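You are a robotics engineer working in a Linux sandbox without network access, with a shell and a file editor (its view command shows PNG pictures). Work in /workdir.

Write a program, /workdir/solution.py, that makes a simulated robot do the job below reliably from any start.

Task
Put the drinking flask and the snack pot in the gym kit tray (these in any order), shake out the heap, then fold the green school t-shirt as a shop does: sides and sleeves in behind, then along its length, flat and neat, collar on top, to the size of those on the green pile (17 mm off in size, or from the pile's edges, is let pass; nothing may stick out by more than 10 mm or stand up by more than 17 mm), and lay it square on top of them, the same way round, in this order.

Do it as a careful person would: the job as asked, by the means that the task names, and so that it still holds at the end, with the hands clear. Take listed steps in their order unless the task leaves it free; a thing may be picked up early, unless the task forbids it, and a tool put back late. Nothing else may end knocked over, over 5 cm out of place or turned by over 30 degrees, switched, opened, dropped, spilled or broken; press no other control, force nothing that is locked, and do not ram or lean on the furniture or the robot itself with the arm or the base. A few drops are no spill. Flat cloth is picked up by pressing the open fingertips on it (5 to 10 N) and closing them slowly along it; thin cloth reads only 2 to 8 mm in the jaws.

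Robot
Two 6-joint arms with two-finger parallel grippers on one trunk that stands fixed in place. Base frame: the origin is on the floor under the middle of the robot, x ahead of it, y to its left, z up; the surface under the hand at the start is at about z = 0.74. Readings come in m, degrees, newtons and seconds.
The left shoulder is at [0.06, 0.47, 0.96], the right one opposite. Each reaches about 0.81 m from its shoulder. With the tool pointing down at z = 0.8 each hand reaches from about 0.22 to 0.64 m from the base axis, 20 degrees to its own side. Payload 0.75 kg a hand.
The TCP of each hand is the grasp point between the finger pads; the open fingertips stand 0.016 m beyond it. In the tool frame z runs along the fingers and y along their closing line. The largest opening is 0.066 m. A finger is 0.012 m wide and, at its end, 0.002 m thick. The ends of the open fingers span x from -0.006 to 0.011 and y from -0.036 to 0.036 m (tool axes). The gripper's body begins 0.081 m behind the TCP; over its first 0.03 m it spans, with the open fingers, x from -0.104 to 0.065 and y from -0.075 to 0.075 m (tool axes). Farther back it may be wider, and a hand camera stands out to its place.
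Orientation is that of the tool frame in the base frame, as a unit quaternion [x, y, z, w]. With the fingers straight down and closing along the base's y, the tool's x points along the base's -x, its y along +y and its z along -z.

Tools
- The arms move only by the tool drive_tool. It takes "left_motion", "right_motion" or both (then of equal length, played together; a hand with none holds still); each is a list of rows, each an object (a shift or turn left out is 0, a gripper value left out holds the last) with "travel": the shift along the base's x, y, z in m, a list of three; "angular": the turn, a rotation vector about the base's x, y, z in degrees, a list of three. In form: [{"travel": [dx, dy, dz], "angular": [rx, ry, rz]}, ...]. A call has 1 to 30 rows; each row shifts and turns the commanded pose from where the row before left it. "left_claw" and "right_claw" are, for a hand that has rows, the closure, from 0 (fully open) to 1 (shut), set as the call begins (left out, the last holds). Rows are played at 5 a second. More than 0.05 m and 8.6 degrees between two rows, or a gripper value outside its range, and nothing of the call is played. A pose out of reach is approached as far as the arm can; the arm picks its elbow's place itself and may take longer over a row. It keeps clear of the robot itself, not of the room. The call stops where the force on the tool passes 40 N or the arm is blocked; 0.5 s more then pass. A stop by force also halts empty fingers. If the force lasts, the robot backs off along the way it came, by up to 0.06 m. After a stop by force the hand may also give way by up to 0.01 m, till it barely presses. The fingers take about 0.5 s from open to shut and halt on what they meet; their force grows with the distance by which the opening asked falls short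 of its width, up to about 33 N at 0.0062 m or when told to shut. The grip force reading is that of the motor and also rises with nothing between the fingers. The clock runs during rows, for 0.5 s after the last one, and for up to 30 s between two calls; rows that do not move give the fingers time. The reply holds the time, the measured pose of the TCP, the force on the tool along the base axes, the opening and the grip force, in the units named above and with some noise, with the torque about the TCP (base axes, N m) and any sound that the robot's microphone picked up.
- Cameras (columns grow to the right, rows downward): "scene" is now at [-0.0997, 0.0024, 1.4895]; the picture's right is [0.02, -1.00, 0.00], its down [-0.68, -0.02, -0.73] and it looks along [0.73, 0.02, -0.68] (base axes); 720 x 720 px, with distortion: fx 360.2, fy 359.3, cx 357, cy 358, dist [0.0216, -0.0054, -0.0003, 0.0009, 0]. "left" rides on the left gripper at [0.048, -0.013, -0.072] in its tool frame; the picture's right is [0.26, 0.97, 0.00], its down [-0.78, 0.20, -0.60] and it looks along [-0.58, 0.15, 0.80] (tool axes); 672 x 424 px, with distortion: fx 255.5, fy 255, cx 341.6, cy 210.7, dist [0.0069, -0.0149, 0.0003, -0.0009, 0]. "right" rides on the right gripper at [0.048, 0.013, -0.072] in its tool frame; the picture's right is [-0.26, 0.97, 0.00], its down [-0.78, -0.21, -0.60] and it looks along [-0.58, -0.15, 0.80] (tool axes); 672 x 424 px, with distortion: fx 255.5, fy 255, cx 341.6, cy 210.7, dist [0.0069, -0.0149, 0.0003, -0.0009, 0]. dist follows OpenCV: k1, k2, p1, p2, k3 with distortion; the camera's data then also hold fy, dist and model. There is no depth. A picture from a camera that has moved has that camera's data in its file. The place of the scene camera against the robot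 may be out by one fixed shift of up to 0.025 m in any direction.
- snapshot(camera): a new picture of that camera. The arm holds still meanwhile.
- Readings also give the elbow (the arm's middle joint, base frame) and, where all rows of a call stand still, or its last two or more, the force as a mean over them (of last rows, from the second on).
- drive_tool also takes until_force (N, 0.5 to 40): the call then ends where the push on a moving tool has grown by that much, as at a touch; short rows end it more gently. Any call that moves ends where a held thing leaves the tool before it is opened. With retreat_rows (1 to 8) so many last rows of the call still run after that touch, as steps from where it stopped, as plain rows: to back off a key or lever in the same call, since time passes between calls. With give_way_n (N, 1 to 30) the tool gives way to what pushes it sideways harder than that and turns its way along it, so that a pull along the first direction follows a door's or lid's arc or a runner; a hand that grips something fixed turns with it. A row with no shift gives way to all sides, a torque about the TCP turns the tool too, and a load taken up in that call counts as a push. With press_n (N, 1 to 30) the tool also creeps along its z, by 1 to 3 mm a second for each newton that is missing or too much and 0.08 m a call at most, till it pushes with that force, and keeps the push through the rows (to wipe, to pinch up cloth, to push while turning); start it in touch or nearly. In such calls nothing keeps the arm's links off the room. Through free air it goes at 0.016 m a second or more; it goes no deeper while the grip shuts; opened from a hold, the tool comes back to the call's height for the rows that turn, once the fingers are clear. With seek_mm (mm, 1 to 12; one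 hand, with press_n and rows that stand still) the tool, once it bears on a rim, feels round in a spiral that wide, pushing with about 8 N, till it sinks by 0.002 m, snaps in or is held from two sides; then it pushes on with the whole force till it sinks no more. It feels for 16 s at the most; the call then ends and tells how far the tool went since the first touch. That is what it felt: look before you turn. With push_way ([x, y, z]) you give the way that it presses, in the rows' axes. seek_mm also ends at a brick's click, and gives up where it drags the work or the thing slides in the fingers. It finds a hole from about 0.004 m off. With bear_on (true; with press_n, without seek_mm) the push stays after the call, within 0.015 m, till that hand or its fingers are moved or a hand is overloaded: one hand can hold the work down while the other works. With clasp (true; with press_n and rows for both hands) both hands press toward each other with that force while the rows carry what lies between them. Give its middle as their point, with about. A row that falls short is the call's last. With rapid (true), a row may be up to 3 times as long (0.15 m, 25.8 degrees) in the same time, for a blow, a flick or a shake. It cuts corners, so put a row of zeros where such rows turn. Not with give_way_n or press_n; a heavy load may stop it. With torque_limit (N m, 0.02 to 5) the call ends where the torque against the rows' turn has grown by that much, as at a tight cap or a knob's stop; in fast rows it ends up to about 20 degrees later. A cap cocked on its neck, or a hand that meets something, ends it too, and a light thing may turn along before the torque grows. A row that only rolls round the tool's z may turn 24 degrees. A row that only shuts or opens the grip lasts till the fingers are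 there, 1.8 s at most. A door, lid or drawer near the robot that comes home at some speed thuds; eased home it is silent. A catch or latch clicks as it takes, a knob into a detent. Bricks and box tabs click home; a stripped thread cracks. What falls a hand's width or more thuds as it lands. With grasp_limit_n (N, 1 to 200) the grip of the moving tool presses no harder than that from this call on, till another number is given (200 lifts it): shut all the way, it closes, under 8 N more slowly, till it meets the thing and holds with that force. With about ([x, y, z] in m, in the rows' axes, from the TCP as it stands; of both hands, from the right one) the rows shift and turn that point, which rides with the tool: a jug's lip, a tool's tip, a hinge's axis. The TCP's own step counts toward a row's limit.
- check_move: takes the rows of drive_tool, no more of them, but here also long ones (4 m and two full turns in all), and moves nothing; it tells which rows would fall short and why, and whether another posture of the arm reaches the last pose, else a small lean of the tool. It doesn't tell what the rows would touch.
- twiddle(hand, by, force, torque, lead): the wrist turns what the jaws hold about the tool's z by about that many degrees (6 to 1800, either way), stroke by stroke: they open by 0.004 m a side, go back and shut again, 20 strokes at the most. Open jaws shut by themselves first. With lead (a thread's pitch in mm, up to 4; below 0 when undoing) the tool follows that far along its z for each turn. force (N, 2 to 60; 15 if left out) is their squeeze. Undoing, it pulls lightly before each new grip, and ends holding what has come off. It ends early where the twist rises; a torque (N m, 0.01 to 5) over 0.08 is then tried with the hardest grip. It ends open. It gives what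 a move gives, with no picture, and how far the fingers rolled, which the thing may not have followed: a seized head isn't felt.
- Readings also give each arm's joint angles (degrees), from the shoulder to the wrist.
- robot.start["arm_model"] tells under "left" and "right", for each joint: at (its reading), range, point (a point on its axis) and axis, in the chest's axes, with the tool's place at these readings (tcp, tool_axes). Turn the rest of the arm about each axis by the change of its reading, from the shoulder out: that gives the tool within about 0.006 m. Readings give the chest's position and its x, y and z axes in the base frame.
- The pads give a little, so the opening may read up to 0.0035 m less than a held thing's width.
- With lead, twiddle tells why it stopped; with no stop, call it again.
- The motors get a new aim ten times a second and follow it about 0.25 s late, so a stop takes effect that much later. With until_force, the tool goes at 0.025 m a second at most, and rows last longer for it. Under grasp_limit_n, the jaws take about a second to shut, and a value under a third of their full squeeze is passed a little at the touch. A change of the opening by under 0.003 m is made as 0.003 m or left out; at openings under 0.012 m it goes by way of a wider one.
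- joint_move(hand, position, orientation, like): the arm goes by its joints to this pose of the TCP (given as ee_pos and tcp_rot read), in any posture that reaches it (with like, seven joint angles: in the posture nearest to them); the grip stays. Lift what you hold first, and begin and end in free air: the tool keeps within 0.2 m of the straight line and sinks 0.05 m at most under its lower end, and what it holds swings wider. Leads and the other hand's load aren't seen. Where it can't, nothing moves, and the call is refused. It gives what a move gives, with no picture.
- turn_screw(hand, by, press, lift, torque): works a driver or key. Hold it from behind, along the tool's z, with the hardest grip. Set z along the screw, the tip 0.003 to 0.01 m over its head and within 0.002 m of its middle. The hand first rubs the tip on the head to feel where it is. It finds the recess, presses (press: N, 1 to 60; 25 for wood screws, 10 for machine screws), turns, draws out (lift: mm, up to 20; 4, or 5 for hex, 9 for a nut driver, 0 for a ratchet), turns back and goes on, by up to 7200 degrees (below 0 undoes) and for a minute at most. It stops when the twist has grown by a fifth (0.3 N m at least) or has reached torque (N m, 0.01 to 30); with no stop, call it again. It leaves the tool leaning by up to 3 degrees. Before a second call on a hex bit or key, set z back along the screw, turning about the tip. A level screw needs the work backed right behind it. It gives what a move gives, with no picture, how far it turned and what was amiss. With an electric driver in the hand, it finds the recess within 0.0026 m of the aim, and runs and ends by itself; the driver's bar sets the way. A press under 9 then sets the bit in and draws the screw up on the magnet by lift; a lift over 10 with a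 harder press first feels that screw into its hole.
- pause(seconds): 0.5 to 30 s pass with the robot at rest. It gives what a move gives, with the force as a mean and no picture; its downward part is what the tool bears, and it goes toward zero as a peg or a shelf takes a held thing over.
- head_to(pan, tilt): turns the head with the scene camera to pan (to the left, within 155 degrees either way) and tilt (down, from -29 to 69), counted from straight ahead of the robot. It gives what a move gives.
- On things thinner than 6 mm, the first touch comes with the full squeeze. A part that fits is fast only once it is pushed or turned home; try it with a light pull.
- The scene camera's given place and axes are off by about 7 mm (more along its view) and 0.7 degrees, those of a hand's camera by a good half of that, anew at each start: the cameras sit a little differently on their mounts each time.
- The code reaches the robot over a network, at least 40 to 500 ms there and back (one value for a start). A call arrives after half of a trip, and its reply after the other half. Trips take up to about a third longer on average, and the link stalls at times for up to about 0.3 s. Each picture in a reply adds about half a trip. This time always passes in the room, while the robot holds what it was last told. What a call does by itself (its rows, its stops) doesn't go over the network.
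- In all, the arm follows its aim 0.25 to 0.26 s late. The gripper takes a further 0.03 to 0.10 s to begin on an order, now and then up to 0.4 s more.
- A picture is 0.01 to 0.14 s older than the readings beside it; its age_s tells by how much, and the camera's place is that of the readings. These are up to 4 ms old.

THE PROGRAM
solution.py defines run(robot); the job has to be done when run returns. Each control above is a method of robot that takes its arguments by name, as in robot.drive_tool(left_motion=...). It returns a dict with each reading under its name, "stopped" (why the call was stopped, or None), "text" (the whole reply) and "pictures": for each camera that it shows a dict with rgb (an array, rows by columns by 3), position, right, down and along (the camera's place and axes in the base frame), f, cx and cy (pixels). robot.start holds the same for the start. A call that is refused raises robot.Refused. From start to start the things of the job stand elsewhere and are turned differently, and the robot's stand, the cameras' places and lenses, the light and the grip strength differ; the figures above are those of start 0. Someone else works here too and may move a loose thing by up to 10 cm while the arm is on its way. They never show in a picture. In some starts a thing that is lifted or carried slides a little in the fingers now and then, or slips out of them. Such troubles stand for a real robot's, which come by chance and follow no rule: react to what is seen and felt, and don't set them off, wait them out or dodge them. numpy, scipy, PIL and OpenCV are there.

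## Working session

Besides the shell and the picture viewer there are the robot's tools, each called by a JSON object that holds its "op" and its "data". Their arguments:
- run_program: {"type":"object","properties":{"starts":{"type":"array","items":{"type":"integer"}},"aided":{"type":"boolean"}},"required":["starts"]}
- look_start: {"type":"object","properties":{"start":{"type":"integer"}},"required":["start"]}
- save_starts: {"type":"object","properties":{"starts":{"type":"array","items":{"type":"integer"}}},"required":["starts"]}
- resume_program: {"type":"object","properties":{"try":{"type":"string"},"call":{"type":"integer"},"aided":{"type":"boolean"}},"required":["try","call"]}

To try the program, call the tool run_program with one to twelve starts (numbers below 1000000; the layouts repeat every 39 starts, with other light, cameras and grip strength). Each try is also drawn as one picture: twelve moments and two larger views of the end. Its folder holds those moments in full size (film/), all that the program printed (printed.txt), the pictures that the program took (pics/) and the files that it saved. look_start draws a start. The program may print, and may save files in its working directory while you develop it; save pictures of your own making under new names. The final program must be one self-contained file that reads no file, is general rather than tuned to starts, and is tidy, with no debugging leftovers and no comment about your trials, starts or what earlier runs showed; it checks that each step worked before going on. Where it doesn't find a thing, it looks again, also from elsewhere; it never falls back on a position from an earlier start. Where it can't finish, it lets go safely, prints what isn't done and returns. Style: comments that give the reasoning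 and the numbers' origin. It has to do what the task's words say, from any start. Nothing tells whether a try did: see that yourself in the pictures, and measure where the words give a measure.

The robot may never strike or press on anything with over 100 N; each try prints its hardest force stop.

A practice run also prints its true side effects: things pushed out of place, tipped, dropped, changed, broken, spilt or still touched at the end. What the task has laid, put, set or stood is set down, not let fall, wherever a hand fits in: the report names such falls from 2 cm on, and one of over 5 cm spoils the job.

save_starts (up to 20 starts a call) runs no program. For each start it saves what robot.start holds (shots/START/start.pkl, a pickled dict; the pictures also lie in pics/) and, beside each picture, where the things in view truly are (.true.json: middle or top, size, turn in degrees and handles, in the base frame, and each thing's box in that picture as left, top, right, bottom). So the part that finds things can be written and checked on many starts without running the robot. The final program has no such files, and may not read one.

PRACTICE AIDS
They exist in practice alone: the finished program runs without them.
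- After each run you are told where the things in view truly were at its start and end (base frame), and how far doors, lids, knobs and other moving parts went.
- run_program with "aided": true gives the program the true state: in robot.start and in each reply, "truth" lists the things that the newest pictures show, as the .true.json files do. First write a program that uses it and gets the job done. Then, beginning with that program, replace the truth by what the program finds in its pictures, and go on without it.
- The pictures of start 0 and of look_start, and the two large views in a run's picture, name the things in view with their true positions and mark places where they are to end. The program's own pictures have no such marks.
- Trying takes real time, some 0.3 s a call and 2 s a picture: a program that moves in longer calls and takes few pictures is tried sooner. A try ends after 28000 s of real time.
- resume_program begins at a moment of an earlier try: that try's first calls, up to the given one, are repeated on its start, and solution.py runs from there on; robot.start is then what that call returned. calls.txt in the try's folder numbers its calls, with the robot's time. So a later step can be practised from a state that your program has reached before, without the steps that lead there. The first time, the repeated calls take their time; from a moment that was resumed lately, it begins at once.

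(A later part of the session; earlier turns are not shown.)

```bash
cd /workdir/dev; wc -l *.py; cat pile.py
```

```text
  129 bench.py
   23 cam.py
   97 camera.py
  183 cloth.py
   71 debug.py
   10 e1.py
   24 fake.py
  186 fold.py
  123 handle.py
   78 job.py
  141 lib0.py
    2 m1.py
    9 mont.py
  203 motion.py
   27 off.py
  144 pile.py
   11 sheet.py
  118 stow.py
   25 t_cal.py
   29 t_col.py
   22 t_th.py
  105 things.py
  104 unfold.py
 1864 total
# ----------------------------------------------------------------------------------------------
# Onto the pile
# ----------------------------------------------------------------------------------------------
HELD_FROM_END = 0.074       # from the collar's end to the side grips, which is 15 mm inside the hem
BOARD_LEFT = -0.165         # y of the board's left edge
LAY_LEAN = 68               # as flat as the gripper's body allows, so that the packet's sides bend little
PILE_BIAS = (0.005, -0.004)     # seen at a slant, the pile's soft edges make it seem nearer by so much


def lay_turn(hand, roll, lean):
    """Towards the end the hands point a little away from the robot, which lengthens the left one's reach."""
    return side_turn(hand, np.interp(roll, (100, 175), (-90, -78)) * SIDE[hand], roll, lean)


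def push_pile(bench, aside):
    """The right hand's open fingertips push the pile so far to the left. Two points keep it square.
    They have to pass over the board and under the upper shirt, so they feel for the ground first."""
    push = way(bench.pile[2] + 90) * np.sign(aside)
    turn = tool(bench.pile[2] + 90, 25, bearing(push))      # leant, the fingers keep off the shirts on top
    start = bench.pile[:2] - push * (PACKET_WIDE / 2 + FINGER_EDGE + 0.024)
    end, back = start + push * (abs(aside) + 0.024 + 0.007), -turn.apply(UP)     # the soft arm falls 7 mm short
    bench.go({"right": [(at(bench.aim["right"][0], max(bench.aim["right"][0][2] - TABLE, 0.16)), None),
                        (at(start, 0.015) + back * 0.14, turn), (at(start, 0.015), None)]}, claw=0)
    bench.press(["right"], 3, rows=10)
    height = bench.tip("right")[2] - TABLE + 0.016 - (BOARD if start[1] < BOARD_LEFT else 0)
    bench.go({"right": [(at(start, height + 0.02), None), (at(start, height), None), (at(end, height), None), (None, None)]},
             speed=0.06)
    off = at(end - push * 0.02, height)
    bench.go({"right": [(off, None), (off + back * 0.15, None), (PARK["right"] + (0, -0.1, 0), tool(40))]})


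def draw_pile_near(bench):
    """The left arm is too short for the pile's far end, so the pile comes a few centimetres to meet it."""
    bench.pile = bench.find("pile", near=(bench.pile, 0.13))
    for attempt in range(3):
        last = at(on_shirt(bench.pile, (0.06, 0.074)), PILE_TOP + 0.02)      # where that hand will end
        short = min((shift for shift in np.arange(0, 0.2, 0.002)
                     if reachable("left", last + (0, shift, 0), lay_turn("left", 180, LAY_LEAN))), default=None)
        log('SHORT', short)  #dbg
        if short is None:
            raise Trouble("the pile is out of reach")
        if short == 0:
            return
        push_pile(bench, short + 0.006)
        before, bench.pile = bench.pile, bench.find("pile", near=(bench.pile, 0.13))
        bench.pile_drawn += bench.pile[1] - before[1]
    raise Trouble("the pile does not slide")


def push_pile_back(bench):
    """Its outline changes with a third shirt on it, so the print on top tells how far it goes."""
    for attempt in range(3):
        if bench.pile_drawn < 0.033:        # well inside the 5 cm that count as in place
            return
        before = see_pile(bench)[1]
        push_pile(bench, -bench.pile_drawn)
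        gone = see_pile(bench)[1] - before
        log('BACK', np.round(gone, 3), 'of', round(bench.pile_drawn, 3))  #dbg
        bench.pile, bench.pile_drawn = bench.pile + np.r_[gone, 0], bench.pile_drawn + gone[1]
    raise Trouble("the pile does not slide back")


def take_packet(bench):
    """The hands take the face-down packet by its sides, where they get both hem and shoulders.
    Returns its pose, from the collar's end, and its length."""
    cloth = see_shirt(bench, 0.012)
    pose, length, widths = cloth.oblong(180)
    pose, length = from_other_end(pose, length), length - 0.008     # the crease's roll hides so much table
    log('PACKET', np.round(pose, 3), round(length, 3), np.round(widths, 3))  #dbg
    if abs(length - PACKET_LONG) > 0.03 or np.abs(widths - PACKET_WIDE).max() > 0.035:
        raise Trouble("the length is not folded neatly")
    sides = dict(zip(HANDS, cloth.sides(pose, [HELD_FROM_END])[0, ::-1]))

    def grip(hand, gap):
        """The outer finger is on the table, the inner one on the packet, squeezed to 11 mm. As they close,
        the inner one stays some 4 cm from the edge, or it would drag the flaps out."""
        lean = math.degrees(math.asin(0.011 / max(gap, 0.027)))
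        inner = 0.038 + gap / 8
        spot = on_shirt(pose, (HELD_FROM_END, sides[hand] + (gap / 2 * way(lean)[0] - inner) * SIDE[hand]))
        return at(spot, 0.011 - gap / 2 * way(lean)[1]), side_turn(hand, pose[2] - 90 * SIDE[hand], 0, lean)

    widest, *gaps = 0.048, 0.033, 0.018, 0.005
    bench.go({hand: [(at((0.32, 0.2 * SIDE[hand]), 0.15), side_turn(hand, -90 * SIDE[hand], 60, 12))] for hand in HANDS})
    press_on(bench, {hand: grip(hand, widest) for hand in HANDS}, widest, 0.008, 4)
    shifts = {hand: bench.aim[hand][0] - grip(hand, widest)[0] for hand in HANDS}
    for gap in gaps:
        bench.move({hand: [(grip(hand, gap)[0] + shifts[hand], grip(hand, gap)[1])] for hand in HANDS}, claw=closure(gap))
    if len(shut(bench, HANDS)) < 2:
        raise Trouble("the fingers get no hold of the folded shirt")
    bench.look()  #dbg
    return pose, length


def lay_on_pile(bench):
    """Lifted by its open end, the packet hangs with its flaps locked in. Its crease is set on the
    pile's near edge and the collar laid down away from the robot, which turns it face up."""
    pose, length = take_packet(bench)
    start, half = np.r_[(bench.spot("left") + bench.spot("right")) / 2, pose[2]], bench.span() / 2
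    hanging = length - HELD_FROM_END - 0.002
    over = PILE_TOP + hanging + 0.045

    def follow(frame, stations, speed, lags=dict.fromkeys(HANDS, 0)):
        """Stations are (ahead, height, roll, lean). The outer fingers have pushed the chest in, and
        turning it over slackens it more, so the hands part by 27 mm each as they roll."""
        carry(bench, {hand: [(at(on_shirt(frame, (ahead, (half + 0.027 * min(roll / 140, 1)) * SIDE[hand])), height) - lags[hand],
                              lay_turn(hand, roll, lean)) for ahead, height, roll, lean in stations] for hand in HANDS}, speed=speed)

    def arc(angle):
        """Round the crease, a little slack so as not to drag it."""
        ahead, rise = way(angle) * (hanging - 0.01 - 0.012 * min(angle / 45, 1))
        return 0.01 + ahead, PILE_TOP + 0.01 + rise, min(195 - angle, 180), LAY_LEAN

    follow(start, [(0, 0.025, 5, 22), (0.015, 0.07, 35, 34), (0.07, 0.14, 70, 45), (0.07, over, 95, 55)], 0.13)
    view = bench.look()
    below = see_hanging(bench, view, (hanging + 0.045, over))[0].mean()
    log('BELOW', round(below, 3))  #dbg
    if below > 0.1 or not print_faces_robot(bench, view):
        raise Trouble("the fingers have missed one half of the folded shirt")
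    seen, fit = locate(view, bench.balance, "pile", bench.pile, 0.13)
    if fit > FOUND and np.linalg.norm(seen[:2] - bench.pile[:2]) > 0.012:       # someone has moved it
        bench.pile = seen
    crease = np.r_[on_shirt(bench.pile, (0.008 - length / 2, 0)) + PILE_BIAS, bench.pile[2]]
    log('END', 'pile', np.round(bench.pile, 3), 'half', round(half, 3))  #dbg
    follow(crease, [(0.01, over, 100, LAY_LEAN - 2)] + [arc(angle) for angle in (90, 65, 42, 22)], 0.12)
    follow(crease, [arc(5)], 0.06, {hand: bench.lag(hand) for hand in HANDS})
    bench.look()  #dbg
    let_go(bench, HANDS)
    # The lower fingers lie under the packet, so they leave along their length.
    outs = {hand: bench.aim[hand][0] - bench.aim[hand][1].apply(UP) * 0.05 for hand in HANDS}
    bench.go({hand: [(out, None), (out + (0, 0.03 * SIDE[hand], 0.07), None)] for hand, out in outs.items()}, speed=0.1)
    bench.go({"left": [(at((0.38, 0.06), 0.13), tool(-90, 35))], "right": [(PARK["right"] + (0, -0.1, 0), tool(0))]}, claw=0); bench.picture("left")  #dbg
    bench.park()


def check_on_pile(bench):
    """Print up, the right way round, and nothing hanging over. The pile's own foot seems to stick out
    by 2 to 3 cm on the two sides that face the head."""
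    top, printed_at = see_pile(bench)
    outline = in_shirt(bench.pile, top.outline)
    off = in_shirt(bench.pile, printed_at) - (-0.04, 0)       # where the pile's shirts have it
    beyond = np.r_[outline.max(0), -outline.min(0)] - np.tile((PACKET_LONG, PACKET_WIDE), 2) / 2 - (0, 0.02, 0.03, 0)
    log('CHECK', 'print', len(top.print), np.round(off, 3), 'beyond', np.round(beyond, 3)); pile_truth('LAID')  #dbg
    if np.abs(off).max() > 0.025 or beyond.max() > 0.02:
        raise Trouble("the shirt does not lie square on the pile")
```

```bash
cd /workdir/dev; cat job.py; cat b.sh; cat m1.py; cat debug.py; cat /tmp/t/chk.py
```

```text
# ----------------------------------------------------------------------------------------------
# The job
# ----------------------------------------------------------------------------------------------
def lay_aside(bench):
    """An empty hand makes way. Whatever cloth is held comes down on the bare table and is let go."""
    held = holding(bench)
    if len(held) == 1:
        bench.park([OTHER[held[0]]])
    if held:
        shift = np.array([0, max(-0.08 - min(bench.spot(hand)[1] for hand in held), 0), 0])
        ends = {hand: np.clip(bench.tip(hand) + shift, (0.28, -1, TABLE + 0.1), (0.55, 0.42, 2)) for hand in held}
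        bench.move({hand: [(at(bench.tip(hand), end[2] - TABLE), None), (end, None), (at(end, 0.055), None)]
                    for hand, end in ends.items()})
    let_go(bench, HANDS)
    bench.park()


def fetch(bench):
    """If the shirt lies on the pile or elsewhere beyond the left hand, the right one brings it back."""
    try:
        cloth, floor = see_shirt(bench, 0.012), 0.01
        if loose_ends(cloth):
            return
        spot = from_plan(np.unravel_index(np.argmin(cloth.outside), cloth.mask.shape))      # deepest in the cloth
    except Trouble:
        spot, floor = bench.pile[:2], PILE_TOP + 0.015
    press_on(bench, {"right": (spot, pinch_turn("right", spot, outwards("right", spot)))}, 0.05, floor, 5)
    if shut(bench, ["right"], rows=6):
        carry(bench, {"right": [aloft("right", xy, height) for xy, height in
                                ((spot, 0.15), (spot, 0.56), ((0.38, 0.08), 0.56), ((0.42, 0.08), 0.06))]})
    lay_aside(bench)


def fold_shirt(bench):
    """Cloth that has gone wrong is hard to put right in place, so any failure leads back to a heap."""
    for attempt in range(5):
        try:
            if attempt:
                lay_aside(bench)
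                fetch(bench)
                push_pile_back(bench)
            bench.pile = bench.find("pile", near=((0.38, -0.31), 0.15))
            pickle.dump(bench.pile, open('pile.pkl', 'wb'))  #dbg
            hands = shake_out(bench)
            second_side(bench, hands, *first_side(bench, *hands))
            fold_length(bench, *turn_strip(bench, hands[1]))
            draw_pile_near(bench)
            lay_on_pile(bench)
            check_on_pile(bench)
            return
        except Trouble as trouble:
            print(f"The fold has failed: {trouble}.")
            log('TROUBLE', trouble)  #dbg
            if attempt > 1: raise  #dbg
    raise Trouble("the shirt would not fold")


def run(robot):
    bench = Bench(robot)
    steps = [("calibrate the head camera", Bench.calibrate),
             ("put the flask and the snack pot in the tray", stow),
             ("shake out the shirt, fold it and lay it on the pile", fold_shirt),
             ("push the pile back to its place", push_pile_back)]
    for number, (_, step) in enumerate(steps):
        try:
            step(bench)
            pickle.dump((bench.fix, bench.offset, bench.balance, bench.hand_balance), open('cal.pkl', 'wb'))  #dbg
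        except Trouble as trouble:
            print(f"Stopped, as {trouble}. Not done: " + "; ".join(task for task, _ in steps[number:]) + ".")
            try:
                lay_aside(bench)
            except Trouble as further:
                print(f"The hands have not made way, as {further}.")
            return
    bench.look(); pile_truth('END')  #dbg
    print("Done.")
#!/bin/sh
/workdir/dev/build.sh motion camera things bench stow cloth handle unfold fold pile job debug "$@"

run=guarded(run)

# ---- development only
import os, time, pickle, sys
START=int(os.getcwd().split('start')[-1].split('_')[0]) if 'start' in os.path.basename(os.getcwd()) else 0
_T0=time.time(); _LOG=open('log.txt','a') if 'runs' in os.getcwd() else sys.stdout
TRUTH=[None]; PICS=[]
def log(*a):
    print(*a,file=_LOG,flush=True)
def truth(name='green school t-shirt'):
    t=[x for x in (TRUTH[0] or []) if x['name']==name]
    return t[0] if t else None
_move=Arms.move; _pic=Arms.picture; _NCALL=[0]
def _caller():
    f=sys._getframe(2)
    while f.f_code.co_name in('go','carry','follow'): f=f.f_back
    return f
def _lmove(s,paths,*a,**k):
    stop=_move(s,paths,*a,**k); r=s.reply
    o='[%4.0f|%5.1f] %s'%(time.time()-_T0,r['clock'],(_caller()).f_code.co_name[:12].ljust(12))
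    for h in paths:
        z=s.turn(h).apply(UP)
        o+=' %s %s e=%s l=%.0f F=%s w=%.1f'%(h[0].upper(),np.round(s.tip(h),3),np.round((s.tip(h)-s.aim[h][0])*1000).astype(int),np.degrees(np.arccos(min(-z[2],1))),np.round(r[h+'_contact_force']).astype(int),r[h+'_width']*1000)
    ex=[l for l in r['text'].split('\n') if not l.startswith(('left_','right_','clock','chest','head','left joints allow','right joints allow','stops so far'))]
    log(o,*ex); _state(s)
    return stop
def _lpic(s,camera):
    r=s.robot.snapshot(camera=camera); TRUTH[0]=r.get('truth') or TRUTH[0]; t=truth()
    f=sorted(x for x in os.listdir('pics') if x.endswith(camera+'.png'))
    f=f[-1] if f else '?'
    log('  pic',f,*((t['own_corners'],t.get('neck'),'open',t['lies_open'],'top',t['top_z']) if t and camera=='scene' else ()))
    PICS.append(dict(file=f,reply={k:v for k,v in s.reply.items() if k not in('pictures','truth')},truth=TRUTH[0],aim={h:(s.aim[h][0],s.aim[h][1].as_quat()) for h in HANDS},wish={h:s.wish[h].as_quat() for h in HANDS}))
    pickle.dump(PICS,open('pics.pkl','wb')); _state(s)
    return r['pictures'][camera]
Arms.move=_lmove; Arms.picture=_lpic

_locate=locate
def locate(view,balance,name,near,within):
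    p,q=_locate(view,balance,name,near,within)
    N={'pot':'snack pot','flask':'drinking flask','tray':'gym kit tray','pile':'folded green t-shirt'}
    t=truth(N.get(name))
    log('  locate',name,np.round(p,3),'q=%.2f'%q,*(('err',np.round((p[:2]-t['centre'][:2])*1000)) if t else ()))
    return p,q
def guarded(f):
    def run(robot):
        try: f(robot)
        except Exception as e:
            import traceback; log(traceback.format_exc()); print('ERR',repr(e)[:100])
    return run
def resumed(robot,run_dir):
    """dev: a Bench in the state of an earlier run at this moment"""
    d='/workdir/runs/'+run_dir; now=robot.start['clock']; log('resume at',now,sorted(robot.start)[:4])
    b=Bench(robot)
    b.fix,b.offset,b.balance,b.hand_balance=pickle.load(open(d+'/cal.pkl','rb'))[:4]
    pickle.dump((b.fix,b.offset,b.balance,b.hand_balance),open('cal.pkl','wb'))
    if os.path.exists(d+'/pile.pkl'): b.pile=pickle.load(open(d+'/pile.pkl','rb')); pickle.dump(b.pile,open('pile.pkl','wb'))
    if os.path.exists(d+'/states.pkl'): S=pickle.load(open(d+'/states.pkl','rb'))
    else: S=[dict(p,clock=p['reply']['clock']) for p in pickle.load(open(d+'/pics.pkl','rb'))]
    p=[p for p in S if p['clock']<=now+0.05][-1]
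    for h in HANDS:
        b.aim[h]=(p['aim'][h][0],Rotation.from_quat(p['aim'][h][1])); b.wish[h]=Rotation.from_quat(p['wish'][h]) if 'wish' in p else b.aim[h][1]
    STATES.append(p)
    return b
STATES=[]
def _state(s):
    STATES.append(dict(clock=s.reply['clock'],aim={h:(s.aim[h][0],s.aim[h][1].as_quat()) for h in HANDS},wish={h:s.wish[h].as_quat() for h in HANDS}))
    pickle.dump(STATES,open('states.pkl','wb'))
def pile_truth(tag):
    for t in TRUTH[0] or []:
        if t['name']=='green school t-shirt': log(tag,'shirt',t['centre'],t['corners'],t['top_z'])
    log(tag,'pile',[(t['centre'],t['yaw']) for t in TRUTH[0] or [] if t['name']=='folded green t-shirt'])

import sys,re; sys.path.insert(0,'/workdir/dev')
from off import *
ns=load('motion','camera','things','bench','stow','cloth','handle','unfold','fold','pile'); globals().update({k:v for k,v in ns.items() if k not in('plan',)})
ns['log']=lambda *a:print('   ',*a); ns['pile_truth']=lambda t:0
for run in sys.argv[1:]:
    d=glob.glob(f'/workdir/runs/{int(run):03d}_start*')[0]; L=open(d+'/log.txt').read()
    try: fix,off,bal,_=cal(d)[:4]; P=[p for p in pickle.load(open(d+'/pics.pkl','rb')) if 'scene' in p['file']]
    except Exception as e: continue
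    print(run)
    class B(Bench):
        def __init__(s,p): s.reply=p['reply']; s.offset=off; s.balance=bal; s.fix=fix; s.p=p
        def look(s): return View(picture(d+'/pics/'+s.p['file']),fix)
    m=re.findall(r'locate pile \[(.*?)\]',L)
    if not m: continue
    pile=np.array(m[-1].split(),float)
    for p in P:
        b=B(p); b.pile=pile
        if b.tip('left')[2]>0.93 and abs(b.tip('left')[1])<0.15 and b.opening('left')<0.015 and b.span()<0.2:
            over=b.tip('left')[2]-0.74; v=b.look()
            print('  hang',p['file'],'below',see_hanging(b,v,(0.195,0.243))[0].mean().round(3)); print_faces_robot(b,v)
    try: check_on_pile(b)
    except Trouble as t: print('   ',t)
```

```bash
cd /workdir/dev; cat motion.py camera.py
```

```text
import math

import cv2
import numpy as np
from scipy import ndimage, optimize
from scipy.spatial.transform import Rotation

# ----------------------------------------------------------------------------------------------
# The arms
# ----------------------------------------------------------------------------------------------
HANDS = ("left", "right")
SIDE = {"left": 1.0, "right": -1.0}
OTHER = {"left": "right", "right": "left"}
SHOULDER = {hand: np.array([0.06, 0.47 * SIDE[hand], 0.96]) for hand in HANDS}
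UPPER_ARM, FOREARM, WRIST_TO_TCP = 0.3059, 0.300, 0.200     # link lengths from arm_model
TCP_TO_TIP = 0.016
TABLE = 0.74
UP = np.array([0.0, 0.0, 1.0])
FINGERS_DOWN = Rotation.from_quat([0, 1, 0, 0])


class Trouble(Exception):
    """A step went wrong in a way that its caller has to deal with."""


def unit(v):
    return np.asarray(v, float) / max(np.linalg.norm(v), 1e-9)


def way(degrees):
    return np.array([math.cos(math.radians(degrees)), math.sin(math.radians(degrees))])


def bearing(v):
    return math.degrees(math.atan2(v[1], v[0]))


def wrap(degrees, period=360.0):
    return (degrees + period / 2) % period - period / 2


def at(xy, height):
    """The point so high above the table."""
    return np.array([xy[0], xy[1], TABLE + height])


def leaning(lean, towards):
    """The turn that swings hanging fingers by `lean` degrees towards that bearing."""
    return Rotation.from_rotvec([*(way(towards - 90) * lean), 0], degrees=True)


def tool(yaw=0.0, lean=0.0, towards=None):
    """Fingers down, closing across the bearing `yaw`, then leant (by default towards `yaw`)."""
    return (leaning(lean, yaw if towards is None else towards)
            * Rotation.from_euler("z", yaw, degrees=True) * FINGERS_DOWN)


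def yaw_of(turn):
    return bearing(turn.apply((0, 1, 0))) - 90


def outwards(hand, point):
    return bearing(np.asarray(point)[:2] - SHOULDER[hand][:2])


def posture(hand, tip, turn):
    """Inverse kinematics: the wrist's distance from the shoulder, then the angles of the shoulder and
    of the wrist's three joints."""
    wrist = tip - turn.apply(UP) * (WRIST_TO_TCP + TCP_TO_TIP) - SHOULDER[hand]
    span = np.clip(np.linalg.norm(wrist), 0.1, UPPER_ARM + FOREARM - 0.001)
    rise = math.atan2(math.hypot(wrist[0], wrist[1]), wrist[2])
    upper = rise - math.acos((UPPER_ARM ** 2 + span ** 2 - FOREARM ** 2) / (2 * UPPER_ARM * span))
    fore = rise + math.acos((FOREARM ** 2 + span ** 2 - UPPER_ARM ** 2) / (2 * FOREARM * span))
    axes = (Rotation.from_euler("ZY", [math.atan2(wrist[1], wrist[0]), fore]).inv() * turn).as_matrix()
    roll, spin = bearing(axes[:2, 2]), bearing((-axes[2, 0], axes[2, 1]))
    # The upper arm stands 11.3 degrees ahead of the shoulder's reading.
    return span, math.degrees(upper) - 11.3, roll, bearing((axes[2, 2], math.hypot(*axes[:2, 2]))), spin


def reachable(hand, tip, turn):
    """Keeps off the joints' ends (70, 126 and 175 degrees) and the two singular postures. Close to full
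    stretch, 0.606 m, the joints' friction reads as tens of newtons at the tool."""
    span, shoulder, roll, pitch, spin = posture(hand, tip, turn)
    return 0.2 < span < 0.588 and shoulder < 68 and 14 < pitch < 122 and abs(roll) < 130 and abs(spin) < 168


def within_reach(hand, tip, turn):
    """`turn`, leant from or to the shoulder by as little as lets the arm get there; else None."""
    towards = outwards(hand, tip)
    for lean in sorted(range(-40, 111, 2), key=abs):
        if reachable(hand, tip, leaning(lean, towards) * turn):
            short = lean - 2 * np.sign(lean)
            while abs(lean - short) > 0.3:
                middle = (short + lean) / 2
                if reachable(hand, tip, leaning(middle, towards) * turn):
                    lean = middle
                else:
                    short = middle
            return leaning(lean, towards) * turn
    return None


def blend(first, second, share):
    return Rotation.from_rotvec((second * first.inv()).as_rotvec() * share) * first


class Arms:
    """Moves the fingertips through way points. A way point is (tip, turn); None keeps either."""

    def __init__(self, robot):
        self.robot = robot
        self.reply = robot.start if "left_ee_pos" in robot.start else robot.pause(seconds=0.5)
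        self.aim, self.wish = {}, {}
        self.offset = {hand: np.zeros(3) for hand in HANDS}     # from the readings to the truth
        for hand in HANDS:
            self.take_over(hand)

    def take_over(self, hand):
        """After a stop the robot's commanded pose is the measured one."""
        self.aim[hand] = (self.tip(hand), self.turn(hand))
        self.wish[hand] = self.turn(hand)

    def turn(self, hand):
        return Rotation.from_quat(self.reply[hand + "_tcp_rot"])

    def tip(self, hand):
        return self.reply[hand + "_ee_pos"] + self.offset[hand] + self.turn(hand).apply(UP) * TCP_TO_TIP

    def opening(self, hand):
        return self.reply[hand + "_width"]

    def plan(self, paths, speed, rows, rapid):
        """The poses of all rows, five a second; the hands pass their way points together."""
        factor = 3 if rapid else 1
        longest, widest = min(speed * 0.2, 0.046 * factor), 8.4 * factor
        poses = {hand: [self.aim[hand]] for hand in paths}
        wish = {hand: self.wish[hand] for hand in paths}
        for leg in range(max(map(len, paths.values()))):
            ends = {}
            for hand, path in paths.items():
                tip, turn = path[leg] if leg < len(path) else (None, None)
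                ends[hand] = (poses[hand][-1][0] if tip is None else np.asarray(tip, float),
                              wish[hand] if turn is None else turn)
            count = max(rows[leg] if leg < len(rows) else 1, *(
                math.ceil(np.linalg.norm(ends[hand][0] - poses[hand][-1][0]) / longest - 1e-6)
                for hand in paths))
            while True:
                steps = {hand: self.leg(hand, poses[hand][-1][0], wish[hand], *ends[hand], count)
                         for hand in paths}
                sharpest = max(math.degrees((b[1] * a[1].inv()).magnitude()) for hand in paths
                               for a, b in zip([poses[hand][-1]] + steps[hand], steps[hand]))
                if sharpest <= widest:
                    break
                count = math.ceil(count * min(sharpest / widest, 30) + 0.01)
                if count > 120:
                    raise Trouble("no smooth way for the wrist")
            for hand in paths:
                poses[hand] += steps[hand]
                wish[hand] = ends[hand][1]
        return poses, wish

    def leg(self, hand, tip, turn, end_tip, end_turn, count):
        steps = []
        for share in np.arange(1, count + 1) / count:
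            point = tip + (end_tip - tip) * share
            pose = within_reach(hand, point, blend(turn, end_turn, share))
            if pose is None:
                raise Trouble(f"the {hand} hand cannot reach {np.round(point, 3)}")
            steps.append((point, pose))
        return steps

    def move(self, paths, speed=0.23, rows=(), claw=None, **options):
        """Plays the paths ({hand: way points}); `rows` are the least rows for each leg.
        Returns why the robot stopped short, or None."""
        poses, wish = self.plan(paths, speed, rows, options.get("rapid", False))
        motions = {}
        for hand in paths:
            tcp = [tip - turn.apply(UP) * TCP_TO_TIP for tip, turn in poses[hand]]
            turns = [turn for _, turn in poses[hand]]
            motions[hand] = [
                {"travel": (tcp[i + 1] - tcp[i]).tolist(),
                 "angular": (turns[i + 1] * turns[i].inv()).as_rotvec(degrees=True).tolist()}
                for i in range(len(tcp) - 1)]
            closure = claw.get(hand) if isinstance(claw, dict) else claw
            if closure is not None:
                options[hand + "_claw"] = closure
        for first in range(0, len(motions[hand]), 30):
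            try:
                self.reply = self.robot.drive_tool(
                    **{hand + "_motion": motions[hand][first:first + 30] for hand in paths}, **options)
            except self.robot.Refused as refusal:
                raise Trouble(f"a move was refused: {refusal}") from refusal
            stop = self.reply["stopped"] or ("out of reach" if "out of reach" in self.reply["text"] else None)
            if stop:
                for hand in paths:
                    self.take_over(hand)
                return stop
        for hand in paths:
            self.aim[hand], self.wish[hand] = poses[hand][-1], wish[hand]
        return None

    def picture(self, camera):
        return self.robot.snapshot(camera=camera)["pictures"][camera]


# ----------------------------------------------------------------------------------------------
# The cameras
# ----------------------------------------------------------------------------------------------
class View:
    """A picture with its camera. `fix` corrects the camera's place (m) and its aim (rad)."""

    def __init__(self, picture, fix=(0.0,) * 6):
        self.picture = picture
        self.rgb = picture["rgb"]
        self.place = np.array(picture["position"], float) + fix[:3]
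        given = Rotation.from_matrix(np.array([picture[key] for key in ("right", "down", "along")]).T)
        self.axes = (Rotation.from_rotvec(fix[3:]) * given).as_matrix()
        self.focal = np.array([picture["f"], picture.get("fy", picture["f"])])
        self.centre = np.array([picture["cx"], picture["cy"]])
        self.dist = np.array(picture.get("dist", np.zeros(5)), float)

    def pixel(self, points):
        local = (np.asarray(points, float) - self.place) @ self.axes
        depth = np.maximum(local[..., 2], 1e-3)
        x, y = local[..., 0] / depth, local[..., 1] / depth
        k1, k2, p1, p2, k3 = self.dist
        square = np.minimum(x * x + y * y, 3.0)     # the lens model holds inside the picture only
        radial = 1 + square * (k1 + square * (k2 + square * k3))
        return np.stack([x * radial + 2 * p1 * x * y + p2 * (square + 2 * x * x),
                         y * radial + 2 * p2 * x * y + p1 * (square + 2 * y * y)], -1) * self.focal + self.centre

    def ray(self, pixels):
        flat = ((np.asarray(pixels, float) - self.centre) / self.focal).reshape(-1, 1, 2)
        flat = cv2.undistortPoints(flat, np.eye(3), self.dist).reshape(-1, 2)
        return (np.c_[flat, np.ones(len(flat))] @ self.axes.T).reshape(*np.shape(pixels)[:-1], 3)

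    def on_plane(self, pixels, height):
        """x and y of what these pixels show, if it is so high above the table."""
        rays = self.ray(pixels)
        return self.place[:2] + rays[..., :2] * (TABLE + height - self.place[2]) / rays[..., 2:]

    def sample(self, image, points):
        pixels = self.pixel(points).astype(np.float32)
        return cv2.remap(image, pixels[..., 0], pixels[..., 1], cv2.INTER_LINEAR)


def finger_fit(view, tip, turn, opening, side, shifts):
    """How well one open finger, a dark wedge against the table, fits at each shift in the picture."""
    def darkness(along, beyond):
        along, beyond = np.broadcast_arrays(np.atleast_1d(along), beyond)
        points = tip + turn.apply(np.c_[np.full(along.size, FINGER_EDGE), side * (opening / 2 + beyond), along])
        spots = view.pixel(points)[None] + shifts[:, None]
        return ndimage.map_coordinates(dark, [spots[..., 1], spots[..., 0]], order=1).mean(1)

    grey = cv2.cvtColor(view.rgb, cv2.COLOR_RGB2GRAY).astype(np.float32)
    column, row = np.round(view.pixel(tip)).astype(int)
    bright = np.percentile(grey[max(row - 30, 0):row + 30, max(column - 40, 0):column + 40], 70)
    dark = np.clip((0.85 - grey / bright) / 0.65, 0, 1)
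    back = np.linspace(0.002, 0.022, 6)
    beside = darkness(-back[:4], -0.006) + darkness(-back[:3], 0.010 + 0.6 * back[:3])
    return darkness(-back, 0.001 + 0.2 * back) - beside / 3 - darkness(0.005, np.array([-0.002, 0.001, 0.004])) / 2


FINGER_EDGE = 0.006     # tool x of the finger's edge that faces the head: half its width


def square(reach, step):
    steps = np.arange(-reach, reach + step / 2, step)
    return np.stack(np.meshgrid(steps, steps), -1).reshape(-1, 2)


def see_fingertips(shots):
    """For each shot (hand, view, tip, turn, opening) that shows both fingers: the hand, the point
    between their ends and its pixel. All are off by about the same shift, that of the camera."""
    shifts = square(30, 1.0)                        # 25 mm, 7 mm and 0.7 degrees, with room to spare
    fits = [ndimage.maximum_filter(finger_fit(*shot[1:], side, shifts).reshape(61, 61), 5)
            for shot in shots for side in (1, -1)]
    shifts = shifts[np.argmax(ndimage.gaussian_filter(sum(fits), 1))] + square(5, 0.25)
    found = []
    for hand, view, tip, turn, opening in shots:
        fits = np.array([finger_fit(view, tip, turn, opening, side, shifts) for side in (1, -1)])
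        if fits.max(1).min() > 0.35:
            point = tip + turn.apply((FINGER_EDGE, 0, 0))
            found.append((hand, point, view.pixel(point) + shifts[fits.argmax(1)].mean(0)))
    return found


def fit_camera(picture, sightings):
    """The correction of the head camera, and of each arm's readings, that puts the fingertips where
    they were seen. Also gives by how many pixels each sighting is missed."""
    hands, points, pixels = (np.array(part) for part in zip(*sightings))
    likely = np.array([0.016] * 3 + [math.radians(0.7)] * 3 + [0.004] * 4)

    def misses(fix):
        offsets = np.where((hands == "left")[:, None], [*fix[6:8], 0], [*fix[8:], 0])
        return View(picture, fix[:6]).pixel(points + offsets) - pixels

    fix = optimize.least_squares(lambda fix: np.r_[misses(fix).ravel(), fix / likely * 0.7], np.zeros(10),
                                 x_scale=likely, loss="soft_l1", f_scale=1.5).x
    return fix[:6], {"left": np.r_[fix[6:8], 0], "right": np.r_[fix[8:], 0]}, np.linalg.norm(misses(fix), axis=1)
```

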